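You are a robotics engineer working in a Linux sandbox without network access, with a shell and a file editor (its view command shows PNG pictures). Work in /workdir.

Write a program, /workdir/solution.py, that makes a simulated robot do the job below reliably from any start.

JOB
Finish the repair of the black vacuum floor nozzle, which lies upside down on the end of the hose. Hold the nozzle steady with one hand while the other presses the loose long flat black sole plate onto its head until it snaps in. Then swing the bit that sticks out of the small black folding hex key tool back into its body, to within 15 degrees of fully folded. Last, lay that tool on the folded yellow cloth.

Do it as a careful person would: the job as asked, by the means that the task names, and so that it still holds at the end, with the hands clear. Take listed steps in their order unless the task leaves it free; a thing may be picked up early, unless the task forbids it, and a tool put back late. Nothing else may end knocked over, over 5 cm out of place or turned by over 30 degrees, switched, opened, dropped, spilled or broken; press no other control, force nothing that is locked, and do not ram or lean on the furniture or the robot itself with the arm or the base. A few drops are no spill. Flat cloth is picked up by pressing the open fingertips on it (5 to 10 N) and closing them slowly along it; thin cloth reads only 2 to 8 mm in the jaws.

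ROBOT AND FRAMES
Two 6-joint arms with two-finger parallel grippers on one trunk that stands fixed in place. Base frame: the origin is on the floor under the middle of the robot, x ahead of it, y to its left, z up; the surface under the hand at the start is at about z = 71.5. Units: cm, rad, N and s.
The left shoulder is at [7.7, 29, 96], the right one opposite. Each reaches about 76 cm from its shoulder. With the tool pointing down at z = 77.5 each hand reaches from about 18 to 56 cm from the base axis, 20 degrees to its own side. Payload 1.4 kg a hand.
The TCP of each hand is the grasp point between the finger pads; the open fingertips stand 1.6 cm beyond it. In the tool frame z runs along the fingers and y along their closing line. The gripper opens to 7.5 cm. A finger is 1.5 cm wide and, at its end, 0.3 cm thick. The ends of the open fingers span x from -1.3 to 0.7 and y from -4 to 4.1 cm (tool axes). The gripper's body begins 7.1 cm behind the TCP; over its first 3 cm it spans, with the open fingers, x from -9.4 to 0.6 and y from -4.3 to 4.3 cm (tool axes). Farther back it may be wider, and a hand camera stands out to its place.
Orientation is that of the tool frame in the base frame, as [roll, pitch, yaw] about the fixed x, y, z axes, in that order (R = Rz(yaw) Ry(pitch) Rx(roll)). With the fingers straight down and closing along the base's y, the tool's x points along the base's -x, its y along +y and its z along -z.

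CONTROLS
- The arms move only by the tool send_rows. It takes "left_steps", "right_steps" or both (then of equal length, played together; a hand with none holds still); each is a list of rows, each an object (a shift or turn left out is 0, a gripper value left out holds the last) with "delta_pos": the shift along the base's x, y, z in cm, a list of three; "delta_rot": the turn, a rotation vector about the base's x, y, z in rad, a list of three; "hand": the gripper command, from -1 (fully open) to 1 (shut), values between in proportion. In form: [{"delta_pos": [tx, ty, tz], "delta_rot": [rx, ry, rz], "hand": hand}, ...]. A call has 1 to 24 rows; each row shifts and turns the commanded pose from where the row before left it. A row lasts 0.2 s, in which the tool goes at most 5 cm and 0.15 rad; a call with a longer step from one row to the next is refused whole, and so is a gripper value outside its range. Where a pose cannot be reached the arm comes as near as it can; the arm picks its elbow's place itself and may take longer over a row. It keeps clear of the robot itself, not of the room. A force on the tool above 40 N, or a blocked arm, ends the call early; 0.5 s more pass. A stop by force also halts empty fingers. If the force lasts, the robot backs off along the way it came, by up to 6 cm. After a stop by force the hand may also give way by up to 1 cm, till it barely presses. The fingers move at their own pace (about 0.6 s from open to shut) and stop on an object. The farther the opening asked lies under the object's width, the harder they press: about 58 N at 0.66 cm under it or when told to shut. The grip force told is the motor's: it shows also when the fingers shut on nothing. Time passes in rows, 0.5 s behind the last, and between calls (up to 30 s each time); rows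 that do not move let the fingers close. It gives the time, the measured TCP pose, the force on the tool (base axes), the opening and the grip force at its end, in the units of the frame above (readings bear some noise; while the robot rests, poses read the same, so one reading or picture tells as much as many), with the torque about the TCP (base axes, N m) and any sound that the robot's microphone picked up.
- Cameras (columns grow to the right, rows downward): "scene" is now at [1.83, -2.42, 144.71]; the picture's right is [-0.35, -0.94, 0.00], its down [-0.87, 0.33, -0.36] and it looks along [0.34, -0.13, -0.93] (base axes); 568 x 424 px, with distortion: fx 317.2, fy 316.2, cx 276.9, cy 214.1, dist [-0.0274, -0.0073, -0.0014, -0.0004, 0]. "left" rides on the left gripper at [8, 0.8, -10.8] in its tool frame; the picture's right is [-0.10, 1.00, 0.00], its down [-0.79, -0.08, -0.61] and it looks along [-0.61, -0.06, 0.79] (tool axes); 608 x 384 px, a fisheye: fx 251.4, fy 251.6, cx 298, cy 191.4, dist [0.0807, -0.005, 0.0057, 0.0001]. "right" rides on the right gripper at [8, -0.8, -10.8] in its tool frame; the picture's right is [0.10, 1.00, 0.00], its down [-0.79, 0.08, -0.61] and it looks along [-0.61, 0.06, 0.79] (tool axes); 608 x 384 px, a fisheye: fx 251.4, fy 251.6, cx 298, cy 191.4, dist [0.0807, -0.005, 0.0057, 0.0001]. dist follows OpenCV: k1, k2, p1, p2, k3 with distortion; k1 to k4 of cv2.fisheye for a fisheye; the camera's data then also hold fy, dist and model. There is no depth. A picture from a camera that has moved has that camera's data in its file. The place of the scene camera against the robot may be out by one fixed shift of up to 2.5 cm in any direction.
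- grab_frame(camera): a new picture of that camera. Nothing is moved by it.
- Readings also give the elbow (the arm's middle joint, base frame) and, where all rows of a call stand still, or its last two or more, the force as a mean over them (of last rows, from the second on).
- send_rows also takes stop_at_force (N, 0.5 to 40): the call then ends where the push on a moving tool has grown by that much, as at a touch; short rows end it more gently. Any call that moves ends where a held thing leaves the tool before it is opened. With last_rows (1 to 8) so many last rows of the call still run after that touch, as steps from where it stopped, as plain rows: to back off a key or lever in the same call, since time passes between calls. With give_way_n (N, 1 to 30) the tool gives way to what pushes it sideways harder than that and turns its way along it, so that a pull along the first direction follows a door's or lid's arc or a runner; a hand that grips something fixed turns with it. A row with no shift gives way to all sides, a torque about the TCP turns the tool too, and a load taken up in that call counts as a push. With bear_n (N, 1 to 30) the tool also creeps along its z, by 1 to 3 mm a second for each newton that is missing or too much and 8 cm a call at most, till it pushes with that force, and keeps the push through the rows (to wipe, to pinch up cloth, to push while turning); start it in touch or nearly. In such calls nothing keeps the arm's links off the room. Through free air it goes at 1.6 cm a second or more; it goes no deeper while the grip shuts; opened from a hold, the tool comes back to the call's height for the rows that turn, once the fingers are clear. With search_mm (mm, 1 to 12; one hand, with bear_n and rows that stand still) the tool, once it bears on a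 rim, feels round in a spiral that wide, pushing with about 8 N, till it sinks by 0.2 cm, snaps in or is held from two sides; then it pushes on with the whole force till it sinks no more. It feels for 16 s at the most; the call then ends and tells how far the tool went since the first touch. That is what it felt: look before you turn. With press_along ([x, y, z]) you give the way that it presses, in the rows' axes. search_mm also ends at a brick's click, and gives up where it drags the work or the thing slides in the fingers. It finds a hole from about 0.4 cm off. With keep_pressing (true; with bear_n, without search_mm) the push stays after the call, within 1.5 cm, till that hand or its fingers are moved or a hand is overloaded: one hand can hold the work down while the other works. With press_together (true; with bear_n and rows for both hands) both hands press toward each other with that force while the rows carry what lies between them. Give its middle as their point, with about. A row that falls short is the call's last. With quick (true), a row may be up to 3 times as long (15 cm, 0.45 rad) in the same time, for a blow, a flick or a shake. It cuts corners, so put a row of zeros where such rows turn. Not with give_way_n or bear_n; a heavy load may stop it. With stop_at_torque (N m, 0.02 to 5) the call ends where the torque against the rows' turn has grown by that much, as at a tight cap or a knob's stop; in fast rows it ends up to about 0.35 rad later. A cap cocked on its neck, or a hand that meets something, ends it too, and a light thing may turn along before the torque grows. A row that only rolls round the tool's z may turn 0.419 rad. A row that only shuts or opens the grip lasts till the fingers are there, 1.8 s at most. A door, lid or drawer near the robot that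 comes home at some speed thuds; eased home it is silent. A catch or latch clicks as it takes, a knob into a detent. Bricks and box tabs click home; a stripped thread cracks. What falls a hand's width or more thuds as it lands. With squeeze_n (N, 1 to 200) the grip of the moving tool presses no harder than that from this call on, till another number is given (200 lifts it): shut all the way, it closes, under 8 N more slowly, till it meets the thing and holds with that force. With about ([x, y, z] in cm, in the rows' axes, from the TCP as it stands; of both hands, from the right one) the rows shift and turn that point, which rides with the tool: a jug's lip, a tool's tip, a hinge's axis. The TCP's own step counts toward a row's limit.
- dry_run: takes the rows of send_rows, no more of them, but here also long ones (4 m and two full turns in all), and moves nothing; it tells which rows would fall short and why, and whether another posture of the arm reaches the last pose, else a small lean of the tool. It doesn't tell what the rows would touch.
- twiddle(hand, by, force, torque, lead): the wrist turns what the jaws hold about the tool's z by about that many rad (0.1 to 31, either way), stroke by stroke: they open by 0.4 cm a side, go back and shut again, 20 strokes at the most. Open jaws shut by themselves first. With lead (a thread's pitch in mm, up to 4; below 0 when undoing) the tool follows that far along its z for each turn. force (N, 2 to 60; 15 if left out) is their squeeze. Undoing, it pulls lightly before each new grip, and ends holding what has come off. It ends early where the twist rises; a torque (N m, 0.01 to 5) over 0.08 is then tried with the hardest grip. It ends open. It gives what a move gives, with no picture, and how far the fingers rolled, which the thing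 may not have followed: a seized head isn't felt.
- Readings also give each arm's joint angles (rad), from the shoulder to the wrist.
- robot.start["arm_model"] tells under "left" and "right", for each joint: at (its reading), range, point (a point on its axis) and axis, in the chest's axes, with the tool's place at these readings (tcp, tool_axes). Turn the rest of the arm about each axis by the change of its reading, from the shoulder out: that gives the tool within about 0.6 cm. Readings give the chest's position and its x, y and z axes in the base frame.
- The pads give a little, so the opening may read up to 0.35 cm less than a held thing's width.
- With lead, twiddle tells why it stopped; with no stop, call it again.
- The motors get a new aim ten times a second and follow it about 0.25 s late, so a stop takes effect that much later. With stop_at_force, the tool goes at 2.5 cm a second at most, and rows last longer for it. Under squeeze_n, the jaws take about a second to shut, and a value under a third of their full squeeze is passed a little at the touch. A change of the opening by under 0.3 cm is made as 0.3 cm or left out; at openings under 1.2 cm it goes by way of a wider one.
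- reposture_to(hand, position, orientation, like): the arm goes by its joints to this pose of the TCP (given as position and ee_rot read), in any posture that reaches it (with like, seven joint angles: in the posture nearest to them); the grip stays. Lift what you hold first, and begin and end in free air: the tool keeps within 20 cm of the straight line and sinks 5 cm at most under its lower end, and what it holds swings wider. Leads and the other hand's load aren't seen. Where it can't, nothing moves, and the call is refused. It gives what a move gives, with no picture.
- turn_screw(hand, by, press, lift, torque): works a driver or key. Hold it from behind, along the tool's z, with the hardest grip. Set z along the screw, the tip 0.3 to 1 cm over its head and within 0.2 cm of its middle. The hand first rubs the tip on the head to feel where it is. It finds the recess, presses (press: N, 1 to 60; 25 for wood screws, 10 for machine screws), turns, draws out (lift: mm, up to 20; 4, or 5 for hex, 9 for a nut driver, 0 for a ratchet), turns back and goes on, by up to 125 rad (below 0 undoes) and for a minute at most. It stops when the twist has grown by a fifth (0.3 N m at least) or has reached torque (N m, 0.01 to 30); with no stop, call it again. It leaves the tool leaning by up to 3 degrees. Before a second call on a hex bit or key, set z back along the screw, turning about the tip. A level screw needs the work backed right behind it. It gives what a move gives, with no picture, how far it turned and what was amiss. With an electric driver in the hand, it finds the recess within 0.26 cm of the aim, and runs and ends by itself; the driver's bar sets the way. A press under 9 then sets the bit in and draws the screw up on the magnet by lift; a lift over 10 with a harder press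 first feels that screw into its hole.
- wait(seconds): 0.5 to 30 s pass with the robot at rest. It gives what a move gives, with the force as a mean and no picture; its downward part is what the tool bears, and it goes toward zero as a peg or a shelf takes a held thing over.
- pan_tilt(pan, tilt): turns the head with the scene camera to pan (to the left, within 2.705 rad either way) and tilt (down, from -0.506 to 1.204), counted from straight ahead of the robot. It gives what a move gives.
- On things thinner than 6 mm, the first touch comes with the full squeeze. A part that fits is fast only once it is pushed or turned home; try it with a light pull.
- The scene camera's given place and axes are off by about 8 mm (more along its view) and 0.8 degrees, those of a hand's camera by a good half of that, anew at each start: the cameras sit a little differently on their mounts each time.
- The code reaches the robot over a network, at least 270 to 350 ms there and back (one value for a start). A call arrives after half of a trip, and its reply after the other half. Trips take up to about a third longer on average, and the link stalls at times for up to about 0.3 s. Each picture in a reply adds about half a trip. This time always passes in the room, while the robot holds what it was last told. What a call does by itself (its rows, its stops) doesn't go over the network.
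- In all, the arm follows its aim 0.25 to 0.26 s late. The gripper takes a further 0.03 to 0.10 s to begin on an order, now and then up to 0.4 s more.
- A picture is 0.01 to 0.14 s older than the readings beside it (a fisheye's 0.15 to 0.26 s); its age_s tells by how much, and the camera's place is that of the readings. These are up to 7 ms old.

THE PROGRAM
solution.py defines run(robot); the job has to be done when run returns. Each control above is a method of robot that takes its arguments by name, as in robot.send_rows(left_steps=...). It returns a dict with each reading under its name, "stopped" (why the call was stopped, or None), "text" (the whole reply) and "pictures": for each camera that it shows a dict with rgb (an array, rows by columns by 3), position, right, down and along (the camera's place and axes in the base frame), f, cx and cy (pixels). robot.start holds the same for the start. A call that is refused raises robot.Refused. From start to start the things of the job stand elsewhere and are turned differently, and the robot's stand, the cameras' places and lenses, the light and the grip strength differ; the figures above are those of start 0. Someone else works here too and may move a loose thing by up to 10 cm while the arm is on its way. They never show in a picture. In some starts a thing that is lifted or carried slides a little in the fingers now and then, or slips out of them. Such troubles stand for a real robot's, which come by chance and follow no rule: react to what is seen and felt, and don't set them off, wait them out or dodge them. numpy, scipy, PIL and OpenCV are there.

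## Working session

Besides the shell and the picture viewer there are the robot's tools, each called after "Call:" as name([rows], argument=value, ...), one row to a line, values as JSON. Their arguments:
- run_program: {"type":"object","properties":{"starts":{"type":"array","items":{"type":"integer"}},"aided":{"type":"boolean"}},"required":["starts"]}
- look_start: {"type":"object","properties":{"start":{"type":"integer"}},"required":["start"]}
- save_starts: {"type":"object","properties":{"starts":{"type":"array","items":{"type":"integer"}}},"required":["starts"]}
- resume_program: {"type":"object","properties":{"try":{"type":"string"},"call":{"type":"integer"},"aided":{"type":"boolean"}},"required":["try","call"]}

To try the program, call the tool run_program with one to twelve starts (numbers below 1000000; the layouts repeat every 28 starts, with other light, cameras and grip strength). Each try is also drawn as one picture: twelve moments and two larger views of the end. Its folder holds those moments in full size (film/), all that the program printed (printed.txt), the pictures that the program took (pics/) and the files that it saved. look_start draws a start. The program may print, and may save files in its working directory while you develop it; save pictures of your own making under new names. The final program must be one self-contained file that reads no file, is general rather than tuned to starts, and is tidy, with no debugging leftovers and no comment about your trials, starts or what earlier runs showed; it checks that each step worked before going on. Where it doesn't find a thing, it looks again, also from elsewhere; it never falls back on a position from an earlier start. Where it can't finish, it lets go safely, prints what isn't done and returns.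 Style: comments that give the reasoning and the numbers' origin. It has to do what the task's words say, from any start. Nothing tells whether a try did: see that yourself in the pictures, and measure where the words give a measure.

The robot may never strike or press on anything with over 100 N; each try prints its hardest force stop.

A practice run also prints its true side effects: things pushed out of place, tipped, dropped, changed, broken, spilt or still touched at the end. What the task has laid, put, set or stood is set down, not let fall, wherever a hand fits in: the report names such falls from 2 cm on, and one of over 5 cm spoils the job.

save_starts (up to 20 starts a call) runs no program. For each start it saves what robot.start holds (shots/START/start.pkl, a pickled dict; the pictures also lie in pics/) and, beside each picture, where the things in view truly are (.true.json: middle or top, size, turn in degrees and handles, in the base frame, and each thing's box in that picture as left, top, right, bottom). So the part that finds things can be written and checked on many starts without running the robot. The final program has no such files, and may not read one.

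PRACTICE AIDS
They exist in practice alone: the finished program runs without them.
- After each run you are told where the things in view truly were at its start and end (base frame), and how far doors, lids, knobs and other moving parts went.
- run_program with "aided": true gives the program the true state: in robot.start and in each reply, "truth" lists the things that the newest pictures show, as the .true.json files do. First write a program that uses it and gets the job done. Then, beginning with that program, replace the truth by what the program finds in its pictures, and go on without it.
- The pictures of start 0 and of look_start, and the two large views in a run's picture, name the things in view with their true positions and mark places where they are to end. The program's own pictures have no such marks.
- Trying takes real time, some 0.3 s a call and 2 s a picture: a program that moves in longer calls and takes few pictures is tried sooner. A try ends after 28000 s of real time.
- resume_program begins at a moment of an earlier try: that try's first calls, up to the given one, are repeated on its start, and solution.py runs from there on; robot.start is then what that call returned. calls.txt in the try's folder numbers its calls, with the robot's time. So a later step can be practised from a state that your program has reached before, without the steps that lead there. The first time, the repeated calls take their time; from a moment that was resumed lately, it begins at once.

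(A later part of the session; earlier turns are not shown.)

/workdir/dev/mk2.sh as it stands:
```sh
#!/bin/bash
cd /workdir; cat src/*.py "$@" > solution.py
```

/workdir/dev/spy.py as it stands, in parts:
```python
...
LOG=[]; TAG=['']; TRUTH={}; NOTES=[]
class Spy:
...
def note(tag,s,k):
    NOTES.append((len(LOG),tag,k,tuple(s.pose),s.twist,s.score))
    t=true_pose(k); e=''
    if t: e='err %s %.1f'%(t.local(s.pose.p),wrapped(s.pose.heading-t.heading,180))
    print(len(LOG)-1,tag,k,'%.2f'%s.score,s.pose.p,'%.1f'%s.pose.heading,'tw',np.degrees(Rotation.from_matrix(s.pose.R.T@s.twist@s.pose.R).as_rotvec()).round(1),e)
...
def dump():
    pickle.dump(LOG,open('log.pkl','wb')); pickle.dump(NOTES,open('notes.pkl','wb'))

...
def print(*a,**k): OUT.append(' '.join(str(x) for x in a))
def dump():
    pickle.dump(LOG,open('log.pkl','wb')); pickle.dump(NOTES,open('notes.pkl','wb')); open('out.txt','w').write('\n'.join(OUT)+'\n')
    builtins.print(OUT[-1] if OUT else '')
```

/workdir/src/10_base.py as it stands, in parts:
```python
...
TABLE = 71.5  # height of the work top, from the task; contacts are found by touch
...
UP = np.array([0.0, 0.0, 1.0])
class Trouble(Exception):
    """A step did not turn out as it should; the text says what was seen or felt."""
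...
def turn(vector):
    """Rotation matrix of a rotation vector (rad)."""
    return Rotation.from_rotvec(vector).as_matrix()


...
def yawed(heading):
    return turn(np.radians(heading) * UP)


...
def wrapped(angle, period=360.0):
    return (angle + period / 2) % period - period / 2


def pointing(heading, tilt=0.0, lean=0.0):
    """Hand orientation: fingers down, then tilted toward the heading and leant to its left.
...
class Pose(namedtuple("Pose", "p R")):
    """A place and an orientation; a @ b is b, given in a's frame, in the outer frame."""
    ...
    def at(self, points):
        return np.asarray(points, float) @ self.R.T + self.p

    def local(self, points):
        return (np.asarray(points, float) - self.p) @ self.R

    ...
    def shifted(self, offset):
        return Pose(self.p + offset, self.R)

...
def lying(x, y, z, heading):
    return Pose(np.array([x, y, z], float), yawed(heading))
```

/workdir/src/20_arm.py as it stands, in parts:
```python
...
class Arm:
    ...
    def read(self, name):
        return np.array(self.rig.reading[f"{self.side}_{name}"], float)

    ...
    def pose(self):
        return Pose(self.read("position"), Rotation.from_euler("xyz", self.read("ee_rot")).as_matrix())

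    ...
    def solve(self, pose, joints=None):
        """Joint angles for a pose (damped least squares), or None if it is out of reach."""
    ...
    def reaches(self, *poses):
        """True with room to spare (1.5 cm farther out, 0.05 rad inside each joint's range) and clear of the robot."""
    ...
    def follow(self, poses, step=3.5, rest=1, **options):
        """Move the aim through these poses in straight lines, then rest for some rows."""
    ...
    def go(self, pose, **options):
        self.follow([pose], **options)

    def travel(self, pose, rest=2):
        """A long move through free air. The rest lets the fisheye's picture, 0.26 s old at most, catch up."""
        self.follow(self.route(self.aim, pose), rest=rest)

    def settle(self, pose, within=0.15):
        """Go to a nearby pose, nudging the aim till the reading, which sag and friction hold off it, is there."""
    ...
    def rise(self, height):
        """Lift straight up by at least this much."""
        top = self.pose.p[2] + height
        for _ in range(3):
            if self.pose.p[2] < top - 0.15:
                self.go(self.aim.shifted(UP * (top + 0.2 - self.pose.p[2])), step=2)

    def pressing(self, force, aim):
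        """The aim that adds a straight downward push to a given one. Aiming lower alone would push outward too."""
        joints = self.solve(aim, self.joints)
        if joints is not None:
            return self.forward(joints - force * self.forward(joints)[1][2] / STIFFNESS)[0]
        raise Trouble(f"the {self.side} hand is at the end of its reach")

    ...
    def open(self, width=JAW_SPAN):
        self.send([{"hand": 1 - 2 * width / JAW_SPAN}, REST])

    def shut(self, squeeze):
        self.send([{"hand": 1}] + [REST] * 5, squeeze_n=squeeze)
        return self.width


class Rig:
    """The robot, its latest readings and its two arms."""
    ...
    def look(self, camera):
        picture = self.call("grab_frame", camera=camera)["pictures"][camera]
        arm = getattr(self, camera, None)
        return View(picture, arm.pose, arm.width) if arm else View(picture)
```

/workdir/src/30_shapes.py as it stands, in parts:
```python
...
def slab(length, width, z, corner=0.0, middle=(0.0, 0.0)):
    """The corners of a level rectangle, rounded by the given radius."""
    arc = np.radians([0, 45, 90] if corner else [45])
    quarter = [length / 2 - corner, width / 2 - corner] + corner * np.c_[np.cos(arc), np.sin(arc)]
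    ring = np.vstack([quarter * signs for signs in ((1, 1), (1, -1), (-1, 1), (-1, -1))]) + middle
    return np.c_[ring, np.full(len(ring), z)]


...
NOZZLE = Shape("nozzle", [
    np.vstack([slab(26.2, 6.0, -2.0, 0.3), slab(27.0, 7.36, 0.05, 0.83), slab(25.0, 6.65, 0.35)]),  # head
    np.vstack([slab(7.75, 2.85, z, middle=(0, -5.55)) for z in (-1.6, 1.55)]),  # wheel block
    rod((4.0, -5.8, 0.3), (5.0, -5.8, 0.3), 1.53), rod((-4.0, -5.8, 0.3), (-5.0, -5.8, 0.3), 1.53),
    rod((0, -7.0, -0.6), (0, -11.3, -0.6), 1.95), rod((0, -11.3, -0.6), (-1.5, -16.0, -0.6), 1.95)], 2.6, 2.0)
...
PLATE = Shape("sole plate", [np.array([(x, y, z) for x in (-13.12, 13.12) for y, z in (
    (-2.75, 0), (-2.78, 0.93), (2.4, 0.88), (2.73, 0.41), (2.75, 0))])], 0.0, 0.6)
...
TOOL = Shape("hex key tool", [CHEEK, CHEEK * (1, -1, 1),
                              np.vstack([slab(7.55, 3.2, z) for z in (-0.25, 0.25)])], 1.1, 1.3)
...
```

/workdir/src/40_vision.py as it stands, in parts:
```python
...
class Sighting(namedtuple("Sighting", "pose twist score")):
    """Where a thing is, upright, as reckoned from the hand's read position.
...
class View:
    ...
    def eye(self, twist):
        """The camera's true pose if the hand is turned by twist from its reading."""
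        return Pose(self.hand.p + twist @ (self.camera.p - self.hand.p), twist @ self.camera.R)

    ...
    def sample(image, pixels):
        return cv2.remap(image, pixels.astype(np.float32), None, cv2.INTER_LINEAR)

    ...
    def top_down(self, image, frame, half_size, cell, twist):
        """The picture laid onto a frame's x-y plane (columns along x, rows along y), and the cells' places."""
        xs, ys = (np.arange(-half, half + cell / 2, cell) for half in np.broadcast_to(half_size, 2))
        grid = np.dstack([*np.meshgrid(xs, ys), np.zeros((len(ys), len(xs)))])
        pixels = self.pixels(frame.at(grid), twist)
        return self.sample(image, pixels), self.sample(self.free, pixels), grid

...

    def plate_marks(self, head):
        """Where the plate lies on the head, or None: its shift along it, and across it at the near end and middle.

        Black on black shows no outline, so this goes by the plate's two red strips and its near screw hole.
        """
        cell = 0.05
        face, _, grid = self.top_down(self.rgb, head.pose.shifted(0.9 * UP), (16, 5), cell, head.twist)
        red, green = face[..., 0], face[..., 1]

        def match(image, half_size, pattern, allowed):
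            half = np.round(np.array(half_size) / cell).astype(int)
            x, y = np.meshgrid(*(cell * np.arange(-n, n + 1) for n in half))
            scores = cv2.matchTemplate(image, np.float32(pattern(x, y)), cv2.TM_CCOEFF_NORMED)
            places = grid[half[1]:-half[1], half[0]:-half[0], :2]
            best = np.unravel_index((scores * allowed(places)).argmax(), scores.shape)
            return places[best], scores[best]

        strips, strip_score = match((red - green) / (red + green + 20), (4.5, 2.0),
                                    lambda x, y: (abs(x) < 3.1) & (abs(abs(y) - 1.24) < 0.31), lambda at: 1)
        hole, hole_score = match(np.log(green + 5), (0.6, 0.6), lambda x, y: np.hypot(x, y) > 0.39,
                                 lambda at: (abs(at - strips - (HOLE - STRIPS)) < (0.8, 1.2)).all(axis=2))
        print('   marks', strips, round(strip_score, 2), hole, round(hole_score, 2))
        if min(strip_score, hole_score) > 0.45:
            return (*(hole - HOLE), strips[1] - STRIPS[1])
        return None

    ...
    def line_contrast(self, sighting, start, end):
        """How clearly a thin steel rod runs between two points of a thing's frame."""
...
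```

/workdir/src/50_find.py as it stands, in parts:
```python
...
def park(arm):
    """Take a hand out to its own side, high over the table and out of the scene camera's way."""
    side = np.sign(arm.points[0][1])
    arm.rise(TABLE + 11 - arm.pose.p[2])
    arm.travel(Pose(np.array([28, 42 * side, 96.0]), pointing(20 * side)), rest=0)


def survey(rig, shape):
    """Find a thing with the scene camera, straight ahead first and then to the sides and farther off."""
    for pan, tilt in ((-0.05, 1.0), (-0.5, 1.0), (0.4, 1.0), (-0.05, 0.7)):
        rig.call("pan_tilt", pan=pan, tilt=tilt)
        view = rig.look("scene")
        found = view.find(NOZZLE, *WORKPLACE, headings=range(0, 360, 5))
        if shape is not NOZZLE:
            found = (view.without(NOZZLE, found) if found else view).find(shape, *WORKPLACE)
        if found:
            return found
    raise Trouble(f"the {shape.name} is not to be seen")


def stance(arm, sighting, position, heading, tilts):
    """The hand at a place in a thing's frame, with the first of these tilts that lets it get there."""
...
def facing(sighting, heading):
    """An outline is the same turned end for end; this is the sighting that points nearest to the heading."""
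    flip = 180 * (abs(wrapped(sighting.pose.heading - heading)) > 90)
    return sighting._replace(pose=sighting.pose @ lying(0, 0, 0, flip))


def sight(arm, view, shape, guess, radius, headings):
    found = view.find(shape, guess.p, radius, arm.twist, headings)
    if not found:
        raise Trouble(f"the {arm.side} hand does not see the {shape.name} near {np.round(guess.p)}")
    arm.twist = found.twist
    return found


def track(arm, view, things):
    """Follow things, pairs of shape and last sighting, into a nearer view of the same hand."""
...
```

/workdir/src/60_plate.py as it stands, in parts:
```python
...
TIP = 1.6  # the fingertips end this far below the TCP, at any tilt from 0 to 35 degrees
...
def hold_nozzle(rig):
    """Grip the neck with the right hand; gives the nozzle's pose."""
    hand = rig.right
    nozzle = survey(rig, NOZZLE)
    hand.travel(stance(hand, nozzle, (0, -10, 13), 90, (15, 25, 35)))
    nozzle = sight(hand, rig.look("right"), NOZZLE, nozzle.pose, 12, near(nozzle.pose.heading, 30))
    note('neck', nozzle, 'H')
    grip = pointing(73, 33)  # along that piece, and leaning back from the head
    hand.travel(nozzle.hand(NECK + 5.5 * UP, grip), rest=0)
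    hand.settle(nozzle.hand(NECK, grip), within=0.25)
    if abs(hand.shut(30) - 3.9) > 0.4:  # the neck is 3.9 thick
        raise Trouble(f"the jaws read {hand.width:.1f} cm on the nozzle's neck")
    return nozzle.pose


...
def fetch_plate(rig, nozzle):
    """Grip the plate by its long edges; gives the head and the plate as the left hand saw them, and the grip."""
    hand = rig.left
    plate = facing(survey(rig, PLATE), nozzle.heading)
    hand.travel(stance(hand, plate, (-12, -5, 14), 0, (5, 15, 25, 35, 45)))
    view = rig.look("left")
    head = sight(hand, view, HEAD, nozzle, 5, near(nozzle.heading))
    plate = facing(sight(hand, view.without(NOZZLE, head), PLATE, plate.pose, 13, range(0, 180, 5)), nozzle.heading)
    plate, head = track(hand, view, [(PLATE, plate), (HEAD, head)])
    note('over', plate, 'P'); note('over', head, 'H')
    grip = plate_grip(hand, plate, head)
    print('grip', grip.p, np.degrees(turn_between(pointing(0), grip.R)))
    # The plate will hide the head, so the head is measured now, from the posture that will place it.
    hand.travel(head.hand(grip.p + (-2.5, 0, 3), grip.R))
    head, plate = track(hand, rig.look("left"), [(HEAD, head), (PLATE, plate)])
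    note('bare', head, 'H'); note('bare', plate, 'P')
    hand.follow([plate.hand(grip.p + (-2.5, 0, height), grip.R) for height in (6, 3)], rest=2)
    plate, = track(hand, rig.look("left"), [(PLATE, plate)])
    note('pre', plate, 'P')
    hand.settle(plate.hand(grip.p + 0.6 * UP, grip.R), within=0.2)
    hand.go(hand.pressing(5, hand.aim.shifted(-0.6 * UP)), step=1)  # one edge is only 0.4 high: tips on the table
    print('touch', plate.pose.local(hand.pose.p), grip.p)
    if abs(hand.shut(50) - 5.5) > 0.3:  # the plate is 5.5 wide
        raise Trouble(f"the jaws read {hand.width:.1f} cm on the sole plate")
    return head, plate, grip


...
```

View /workdir/view/a.png

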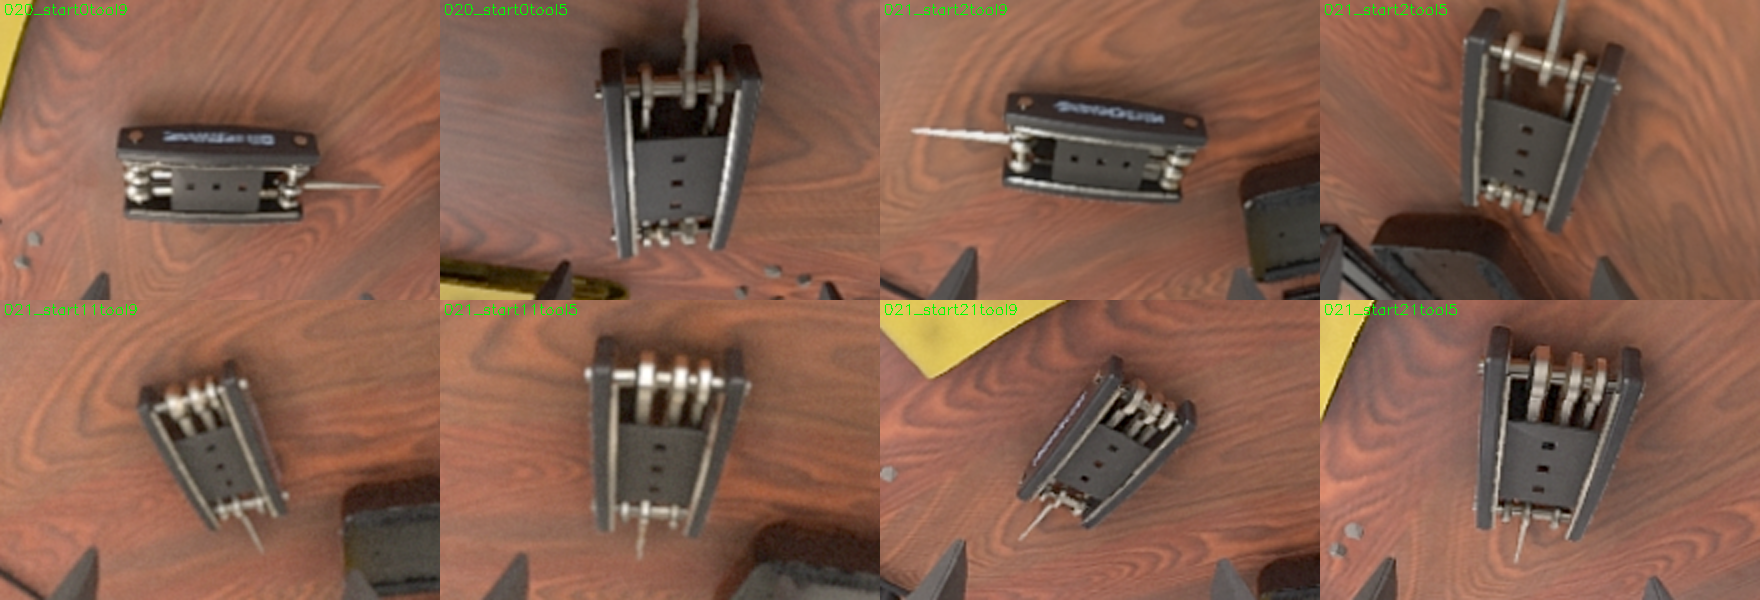

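```bash
cd /workdir; python3 - <<'E'
p='/workdir/src/40_vision.py'; s=open(p).read()
s=s.replace('''    def plate_marks(''','''    def room(self, around, known):
        """A function that gives, for points near a place, the distance to anything but bare table.

        known are convex parts that don't count, as they are the thing to be moved.
        """
        cell, half = 0.4, 32
        frame = lying(around[0], around[1], TABLE + 1, 0)
        bare = np.uint8(self.top_down(self.wood, frame, half, cell, np.eye(3))[0] > 0.35)
        for part in known:
            corners = np.int32((frame.local(part)[:, :2] + half) / cell)
            cv2.fillConvexPoly(bare, cv2.convexHull(corners), 1)
        distance = cell * cv2.distanceTransform(np.pad(bare[1:-1, 1:-1], 1), cv2.DIST_L2, 5)
        return lambda points: self.sample(distance, (frame.local(points)[None, :, :2] + half) / cell)[0]

    def plate_marks(''')
open(p,'w').write(s)
p='/workdir/src/50_find.py'; s=open(p).read()
s=s.replace('''def survey(rig, shape):
    """Find a thing with the scene camera, straight ahead first and then to the sides and farther off."""''','''def survey(rig, shape):
    """Find a thing with the scene camera, ahead first, then to the sides and farther off; gives the view too."""''').replace('''            return found
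    raise Trouble(f"the {shape.name} is not''','''            return found, view
    raise Trouble(f"the {shape.name} is not''')
open(p,'w').write(s)
p='/workdir/src/60_plate.py'; s=open(p).read()
s=s.replace("nozzle = survey(rig, NOZZLE)","nozzle, _ = survey(rig, NOZZLE)").replace("survey(rig, PLATE)","survey(rig, PLATE)[0]")
open(p,'w').write(s)
E
cat > src/70_tool.py <<'E'
# ---------------------------------------------------------------- step 2: the bit

PIVOT, BIT = 3.3, 4.3  # the bit's hinge lies this far from the tool's middle; the bit's length
BRIDGE = 0.7  # height over the tool's middle of the flat back between its cheeks
TOOL_OPENING = 6.0  # 1 cm to spare on each side, yet narrow enough to fit in beside the nozzle
CARRY = 4.3  # the tool's underside then clears the nozzle's head, and a slip is no hard fall
GRIP_HEIGHT = 0.9  # of the TCP over the tool's middle: the fingertips stay 0.4 over the table
FOLD_GRIP = Pose(np.array([-0.7, 0, GRIP_HEIGHT]), pointing(0, 30))  # from the tail, so that the hand can pitch far


def tool_grips():
    """Ways to take the tool by its cheeks, in its frame; the one for folding comes first."""
    return [FOLD_GRIP] + [Pose(GRIP_HEIGHT * UP, pointing(heading, tilt))
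                          for tilt in (20, 30, 36) for heading in (0, 180)]


def grip_for(hand, tool, grips):
    return next((grip for grip in grips if hand.reaches(
        *(tool.hand(grip.p + height * UP, grip.R) for height in (CARRY + 1, 0)))), None)


def look_at_tool(rig, guess):
    """Sight the tool from above. Its x then points along the bit; gives whether a bit sticks out, too."""
    hand = rig.right
    outward = Sighting(lying(*guess, hand.outward(guess)), hand.twist, 0)
    hand.travel(stance(hand, outward, (-3, 0, 10), 0, (10, 20, 30, 40)))
    view = rig.look("right")
    tool = sight(hand, view, TOOL, outward.pose, 13, range(0, 180, 5))
    ends = [view.line_contrast(tool, (4.4 * end, 0, 0), (6.8 * end, 0, 0)) for end in (1, -1)]
    tool = facing(tool, tool.pose.heading + 180 * np.argmax(ends))
    note('tool', tool, 'T'); print('   bit', np.array(ends))
    return tool, max(ends) > 0.2  # steel on wood gives over 0.4, bare wood under 0.1


def grasp_tool(rig, tool, grip):
    """Take the tool after a last look from just above; gives it as then seen."""
    hand = rig.right
    hand.open(TOOL_OPENING)
    hand.travel(tool.hand(grip.p + 4.5 * UP, grip.R))
    tool, = track(hand, rig.look("right"), [(TOOL, tool)])
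    note('pregrasp', tool, 'T')
    hand.settle(tool.hand(grip.p + 2.2 * UP, grip.R), within=0.3)
    hand.settle(tool.hand(grip.p, grip.R), within=0.15)
    if abs(hand.shut(60) - 4.05) > 0.3:  # the tool is 4.1 wide
        raise Trouble(f"the jaws read {hand.width:.1f} cm on the hex key tool")
    return tool


def carry_tool(hand, place, grip):
    """Lift the held tool and bring it over a place."""
    hand.rise(CARRY + TABLE + TOOL.height + GRIP_HEIGHT - hand.pose.p[2])
    over = place.hand(grip.p, grip.R)
    hand.travel(over.shifted(UP * (hand.aim.p[2] - over.p[2])))


def set_down(hand, place, grip):
    """Lower the held tool till it bears lightly on what is under it, and let go."""
    hand.settle(place.hand(grip.p + 0.7 * UP, grip.R), within=0.25)
    touching = hand.aim.shifted(-0.7 * UP)
    hand.go(hand.pressing(3, touching), step=0.7)
    hand.open(TOOL_OPENING)
    hand.rise(4.5)


def fold_way(spot):
    """Hand poses that fold the bit on the table and leave the tool lying flat at a spot.

    The bit swings in through the tool's underside. So the tool is stood nose down on the bit's
    tip, and is then led forward and down over that tip, which the table's friction holds.
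    """
    tip = np.array([PIVOT - BIT * np.cos(np.radians(13)), 0, 0.15 - TOOL.height])
    way = []
    for bit, body in ((82, 80), (95, 80), (110, 78), (125, 74), (140, 67), (155, 57), (166, 45), (166, 22), (167, 0)):
        bit_axis, tool_axes = (turn([0, np.radians(slope), 0]) for slope in (bit, body))
        tool = Pose(tip - BIT * bit_axis[:, 0] - PIVOT * tool_axes[:, 0], tool_axes)
        way.append(spot.hand(*(tool @ FOLD_GRIP)))
    return way


def fold_spot(hand, tool, room):
    """The roomiest place near the tool where the hand can make that motion.

    Only across the line from the shoulder can the hand pitch so far, and only up to about 47 cm out.
    """
    steps = np.arange(-20, 20.5)
    places = tool.pose.p + np.array([(x, y, 0) for x in steps for y in steps])
    places = places[np.linalg.norm((places - hand.points[0])[:, :2], axis=1) < 48]
    merit = np.minimum(room(places), 8) - 0.05 * np.linalg.norm(places - tool.pose.p, axis=1)
    for place in places[np.argsort(-merit)[:60:2]]:
        headings = sorted(hand.outward(place) + np.array([90, -90]), key=lambda h: abs(wrapped(h - tool.pose.heading)))
        for heading in headings:
            spot = tool._replace(pose=lying(*place, heading))
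            way = fold_way(spot)
            if room([place])[0] > 4 and hand.reaches(way[-1].shifted(5 * UP), way[0].shifted(2 * UP), way[3], way[-1]):
                print('   spot', place, round(heading), room([place]), np.linalg.norm((place - hand.points[0])[:2]))
                return spot
    raise Trouble("there is no room on the table to fold the bit")


def touch_bridge(hand, tool, force):
    """Press the shut fingertips on the middle of the tool's back."""
    heading = hand.outward(tool.pose.p) - tool.pose.heading
    above = stance(hand, tool, (0, 0, BRIDGE + TIP + 2.5), heading, (10, 18, 26, 32, 38))
    hand.shut(60)
    hand.travel(above, rest=0)
    hand.settle(above.shifted(-1.8 * UP), within=0.2)
    touching = hand.aim.shifted(-0.7 * UP)
    hand.go(hand.pressing(force, touching), step=1.2, rest=2)
    print('   bridge', tool.pose.local(hand.pose.p), hand.read('force'))
    return touching


def draw_nearer(hand, tool, room):
    """Drag a tool that lies crosswise too far out toward the shoulder, by the clearest way."""
    body = tool.pose.at([(x, 0, 0) for x in (-2.5, 0, 2.5, 5.5)])
    options = []
    for heading in hand.outward(tool.pose.p) + np.arange(135, 226, 15):
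        for length in range(4, 17, 2):
            shift = length * yawed(heading)[:, 0]
            nearer = tool._replace(pose=tool.pose.shifted(shift * (length - 3) / length))  # 3 cm to spare
            if any(hand.solve(nearer.hand(*grip)) is not None for grip in tool_grips()[:5]):
                tightest = min(room(body + share * shift).min() for share in (0.4, 0.7, 1))
                options.append((min(tightest, 4) - 0.1 * length, shift.tolist()))
                break
    if not options:
        raise Trouble("the hex key tool is out of reach")
    shift = np.array(max(options)[1])
    print('   drag', shift, max(options)[0])
    touching = touch_bridge(hand, tool, 6).shifted(shift)
    hand.follow([hand.pressing(6, touching.shifted(-share * shift)) for share in (0.66, 0.33, 0)], step=0.8)
    hand.go(touching, rest=0)
    hand.rise(4)
    hand.open(TOOL_OPENING)
    return tool.pose.p + shift


def fold_on_table(hand, spot):
    way = fold_way(spot)
    hand.travel(way[0].shifted(1.8 * UP), rest=0)
    hand.settle(way[0].shifted(0.7 * UP), within=0.2)
    lead = Pose(hand.aim.p - way[0].p - 0.7 * UP, hand.aim.R @ way[0].R.T)  # what sag and friction take up
    way = [Pose(pose.p + lead.p, lead.R @ pose.R) for pose in way]
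    bit('start')
    hand.follow([hand.pressing(3, pose) for pose in way[:7]], step=0.8); bit('swept')
    hand.follow([hand.pressing(4, pose) for pose in way[7:]], step=0.8); bit('flat')
    flat = way[-1]
    hand.go(hand.pressing(12, flat), step=1); bit('press')
    print('   flat', spot.pose.local(hand.pose.p), hand.read('force'))
    axis = spot.pose.R[:, 0]
    hand.follow([hand.pressing(12, Pose(flat.p, turn(np.radians(lean) * axis) @ flat.R)) for lean in (7, -7, 0)], step=1)
    bit('rocked')
    hand.go(hand.pressing(2, flat), step=1.5)


def fold_bit(rig):
    hand = rig.right
    seen, scene = survey(rig, TOOL)
    tool, _ = look_at_tool(rig, seen.pose.p)
    scene_room = scene.room(seen.pose.p, [seen.pose.at(np.vstack([slab(11, 7, 0), tool_bit(seen, tool)]))])
    offset = tool.pose.p - seen.pose.p
    def room(points):
        return scene_room(np.array(points) - offset)
    for _ in range(5):
        spot = fold_spot(hand, tool, room)
        grip = grip_for(hand, tool, tool_grips())
        if grip is None:
            place = draw_nearer(hand, tool, room)
        else:
            tool = grasp_tool(rig, tool, grip)
            spot = spot._replace(pose=lying(*spot.pose.p[:2], tool.pose.p[2], spot.pose.heading), twist=tool.twist)
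            if grip is FOLD_GRIP:
                carry_tool(hand, spot, grip)
                fold_on_table(hand, spot)
                hand.open(TOOL_OPENING)
                hand.rise(4.5)
                bit('released')
                tool, out = look_at_tool(rig, spot.pose.p)
                touching = touch_bridge(hand, tool, 12)
                hand.go(touching, rest=0)
                hand.rise(4)
                bit('fingertip')
                return tool
            carry_tool(hand, spot, grip)
            set_down(hand, spot, grip)
            place = spot.pose.p
        tool, out = look_at_tool(rig, place)


def tool_bit(seen, tool):
    end = 1 if abs(wrapped(seen.pose.heading - tool.pose.heading)) < 90 else -1
    return slab(3, 3, 0, middle=(7.5 * end, 0))

E
cat >> dev/spy.py <<'E'
def bit(tag):
    b=TRUTH.get('fold-out cross-head bit'); t=TRUTH.get('folding hex key tool')
    print(len(LOG)-1,tag,'TRUE bit',b and b['now'],t and (t['centre'],t['yaw'],t['tilt']))
E
cat > dev/r2.py <<'E'
def run(robot):
    rig=Rig(Spy(robot))
    try:
        park(rig.left); park(rig.right)
        fold_bit(rig)
    except Trouble as e: print('TROUBLE',e)
    except Exception: print(traceback.format_exc())
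    dump()
E
dev/mk2.sh dev/spy.py dev/r2.py; python3 -c "import solution"
```

```text
(no output)
```

Call:
run_program(starts=[11,2], aided=true)

```text
start 11: the program ran to its end; ended at 93 s after 56 calls; force stops 0; side effects: none; picture: runs/029_start11/film.png
truly, at the start (base frame, cm): vacuum floor nozzle middle [41.7, -1.5, 73.5], turned 105.0 degrees; nozzle head middle [50.2, 2.9, 72.8], turned to 0.0 degrees (shut -14.0, open 14.0); fold-out cross-head bit middle [58.8, -12.8, 72.5], turned to 178.0 degrees (shut 0.0, open 180.0); folding hex key tool middle [54.7, -16.0, 72.6], turned -50.0 degrees; folded cleaning cloth middle [36.1, -27.6, 72.5], turned -135.0 degrees; near nozzle wheel middle [42.9, 3.4, 74.4], turned to 0.0 degrees (shut 0.0, open 360.0); steel parts dish middle [40.7, -44.2, 72.3], turned -131.0 degrees; far nozzle wheel middle [47.9, -4.0, 74.4], turned to 0.0 degrees (shut 0.0, open 360.0); six millimetre hex key middle [53.5, -17.9, 72.7], turned to 0.0 degrees (shut 0.0, open 180.0); grit crumb by the sockets middle [48.7, -44.8, 71.8], turned 157.0 degrees; grit crumb by the sockets middle [46.1, -47.8, 71.8], turned 105.0 degrees; grit crumb by the sockets middle [44.8, -49.7, 71.8], turned 77.0 degrees; plastic chip middle [25.9, -4.8, 71.6], turned -165.0 degrees; nozzle sole plate middle [59.5, 11.4, 72.0], turned -135.0 degrees; vacuum hose handle middle [27.3, -13.0, 73.4], turned 105.0 degrees; black hand vacuum plug middle [67.5, -32.2, 73.4], turned 110.0 degrees
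truly, at the end (base frame, cm): vacuum floor nozzle middle [41.7, -1.5, 73.5], turned 105.0 degrees; nozzle head middle [50.2, 2.9, 72.8], turned to 0.0 degrees (shut -14.0, open 14.0); fold-out cross-head bit middle [50.6, -17.3, 72.3], turned to 13.0 degrees (shut 0.0, open 180.0); folding hex key tool middle [50.8, -18.7, 72.6], turned 14.0 degrees; folded cleaning cloth middle [36.1, -27.6, 72.5], turned -135.0 degrees; two millimetre hex key middle [49.4, -16.9, 72.7], turned to 0.1 degrees (shut 0.0, open 180.0); three millimetre hex key middle [51.2, -16.4, 72.7], turned to 0.1 degrees (shut 0.0, open 180.0); five millimetre hex key middle [51.0, -20.8, 72.6], turned to 0.1 degrees (shut 0.0, open 180.0); six millimetre hex key middle [51.9, -20.6, 72.6], turned to 0.1 degrees (shut 0.0, open 180.0); four millimetre hex key middle [50.4, -21.0, 72.6], turned to 0.1 degrees (shut 0.0, open 180.0); grit crumb middle [54.2, -30.5, 71.7], turned 153.0 degrees; far nozzle wheel middle [47.9, -4.0, 74.4], turned to 0.0 degrees (shut 0.0, open 360.0); grit crumb middle [52.3, -31.9, 71.8], turned 16.0 degrees; grit crumb middle [55.7, -32.3, 71.8], turned -118.0 degrees; grit crumb middle [51.0, -33.6, 71.7], turned -117.0 degrees; grit crumb middle [54.0, -34.2, 71.8], turned 5.0 degrees
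truly, parts that move: nozzle head turns from -14 (shut) to 14 (open) degrees: 0 at the start, 0 to 0 on the way, 0 at the end; fold-out cross-head bit turns from 0 (shut) to 180 (open) degrees: 178 at the start, 13 to 179.1 on the way, 13 at the end; near nozzle wheel turns from 0 (shut) to 360 (open) degrees: 0 at the start, 0 to 0 on the way, 0 at the end; far nozzle wheel turns from 0 (shut) to 360 (open) degrees: 0 at the start, 0 to 0 on the way, 0 at the end; six millimetre hex key turns from 0 (shut) to 180 (open) degrees: 0 at the start, 0 to 0.1 on the way, 0.1 at the end; hand vacuum switch turns from -11 (shut) to 11 (open) degrees: -11 at the start, -11 to -11 on the way, -11 at the end; four millimetre hex key turns from 0 (shut) to 180 (open) degrees: 0 at the start, 0 to 0.1 on the way, 0.1 at the end; five millimetre hex key turns from 0 (shut) to 180 (open) degrees: 0 at the start, 0 to 0.1 on the way, 0.1 at the end
56 fingertip TRUE bit 13.0 ([50.8, -18.7, 72.6], 14.0, 1)

start 2: the program ran to its end; ended at 75 s after 51 calls; force stops 0; side effects: multitool is still touched; picture: runs/029_start2/film.png
truly, at the start (base frame, cm): vacuum floor nozzle middle [48.8, -1.5, 73.5], turned 105.0 degrees; nozzle head middle [57.2, 2.9, 72.8], turned to 0.0 degrees (shut -14.0, open 14.0); folding hex key tool middle [61.7, -16.6, 72.6], turned -175.0 degrees; folded cleaning cloth middle [43.1, -27.6, 72.5], turned -135.0 degrees; vacuum hose handle middle [34.3, -13.0, 73.4], turned 105.0 degrees; steel parts dish middle [47.7, -44.2, 72.3], turned -131.0 degrees; far nozzle wheel middle [54.9, -4.0, 74.4], turned to 0.0 degrees (shut 0.0, open 360.0); near nozzle wheel middle [49.9, 3.4, 74.4], turned to 0.0 degrees (shut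 0.0, open 360.0)
truly, at the end (base frame, cm): vacuum floor nozzle middle [48.8, -1.5, 73.5], turned 105.0 degrees; nozzle head middle [57.2, 2.9, 72.8], turned to 0.0 degrees (shut -14.0, open 14.0); fold-out cross-head bit middle [51.9, -27.5, 73.8], turned to 177.9 degrees (shut 0.0, open 180.0); folding hex key tool middle [51.8, -22.2, 73.9], turned -177.0 degrees; folded cleaning cloth middle [43.1, -27.6, 72.2], turned -135.0 degrees; two millimetre hex key middle [52.8, -24.3, 73.9], turned to 0.1 degrees (shut 0.0, open 180.0); three millimetre hex key middle [50.9, -24.4, 73.9], turned to 0.1 degrees (shut 0.0, open 180.0); five millimetre hex key middle [51.9, -20.1, 74.0], turned to 0.1 degrees (shut 0.0, open 180.0); six millimetre hex key middle [51.0, -20.2, 74.0], turned to 0.1 degrees (shut 0.0, open 180.0); four millimetre hex key middle [52.6, -20.1, 74.0], turned to 0.1 degrees (shut 0.0, open 180.0); grit crumb middle [59.4, -31.9, 71.8], turned 16.0 degrees; grit crumb middle [61.3, -30.5, 71.7], turned 153.0 degrees; grit crumb middle [58.1, -33.6, 71.7], turned -117.0 degrees; grit crumb middle [62.7, -32.3, 71.8], turned -118.0 degrees; far nozzle wheel middle [54.9, -4.0, 74.4], turned to 0.0 degrees (shut 0.0, open 360.0); steel parts dish middle [47.7, -44.2, 72.3], turned -131.0 degrees
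truly, parts that move: nozzle head turns from -14 (shut) to 14 (open) degrees: 0 at the start, 0 to 0 on the way, 0 at the end; far nozzle wheel turns from 0 (shut) to 360 (open) degrees: 0 at the start, 0 to 0 on the way, 0 at the end; near nozzle wheel turns from 0 (shut) to 360 (open) degrees: 0 at the start, 0 to 0 on the way, 0 at the end; hand vacuum switch turns from -11 (shut) to 11 (open) degrees: -11 at the start, -11 to -11 on the way, -11 at the end; fold-out cross-head bit turns from 0 (shut) to 180 (open) degrees: 178 at the start, 177.9 to 178 on the way, 177.9 at the end; three millimetre hex key turns from 0 (shut) to 180 (open) degrees: 0 at the start, 0 to 0.1 on the way, 0.1 at the end; two millimetre hex key turns from 0 (shut) to 180 (open) degrees: 0 at the start, 0 to 0.1 on the way, 0.1 at the end; six millimetre hex key turns from 0 (shut) to 180 (open) degrees: 0 at the start, 0 to 0.1 on the way, 0.1 at the end
TROUBLE the right hand is held 0.9 cm off its goal
```

```bash
cd /workdir; for d in runs/029*; do echo $d; cat $d/out.txt; done
```

```text
runs/029_start11
7 tool T 0.76 [ 55.85 -15.26  71.21] 41.2 tw [ 0.9 -1.1 -0.1] err [ 1.35 -0.17 -1.39] 1.2
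   bit [0.45 0.02]
   spot [ 50.85 -17.26  71.21] 106 [10.43] 46.619764297142844
12 pregrasp T 0.67 [ 55.51 -15.33  72.01] 40.3 tw [ 0.6 -1.6 -0. ] err [ 1.05 -0.01 -0.59] 0.3
31 start TRUE bit 179.1 ([51.1, -19.7, 79.7], 14.0, 80)
32 swept TRUE bit 71.4 ([50.4, -16.6, 75.9], 15.0, 45)
33 flat TRUE bit 14.4 ([50.7, -18.6, 72.7], 15.0, 2)
34 press TRUE bit 14.4 ([50.7, -18.6, 72.7], 15.0, 2)
   flat [-0.85  0.53  1.06] [-3.6  0.2  9.1]
35 rocked TRUE bit 13.3 ([50.7, -18.7, 72.7], 15.0, 2)
39 released TRUE bit 13.1 ([50.8, -18.7, 72.6], 15.0, 1)
42 tool T 0.77 [ 51.78 -18.14  71.78] 104.7 tw [-1.7 -0.9 -0.4] err [ 0.29 -1.09 -0.82] -0.3
   bit [-0.01 -0.03]
   bridge [ 0.08 -0.12  3.17] [-3.9 -1.3 20.4]
56 fingertip TRUE bit 13.0 ([50.8, -18.7, 72.6], 14.0, 1)
runs/029_start2
7 tool T 0.81 [ 62.24 -16.04  71.84] -79.7 tw [ 0.9  1.3 -0. ] err [-0.51  0.58 -0.76] 5.3
   bit [-0.06  0.77]
   spot [ 51.24 -19.04  71.84] -76 [14.06] 46.53933361164242
   drag [-7.   -3.87  0.  ] 3.2
   bridge [-0.11 -0.04  2.96] [-2.6 -1.3 10.1]
27 tool T 0.86 [ 55.69 -18.97  71.78] -77.5 tw [1.6 1.2 1.1] err [-0.37  0.64 -0.82] 6.5
   bit [0.02 0.91]
   spot [ 51.69 -21.97  71.78] -80 [17.08] 46.38646814394965
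32 pregrasp T 0.78 [ 55.31 -18.88  71.97] -77.8 tw [0.7 2.3 1.1] err [-0.5   0.27 -0.63] 6.2
TROUBLE the right hand is held 0.9 cm off its goal
```

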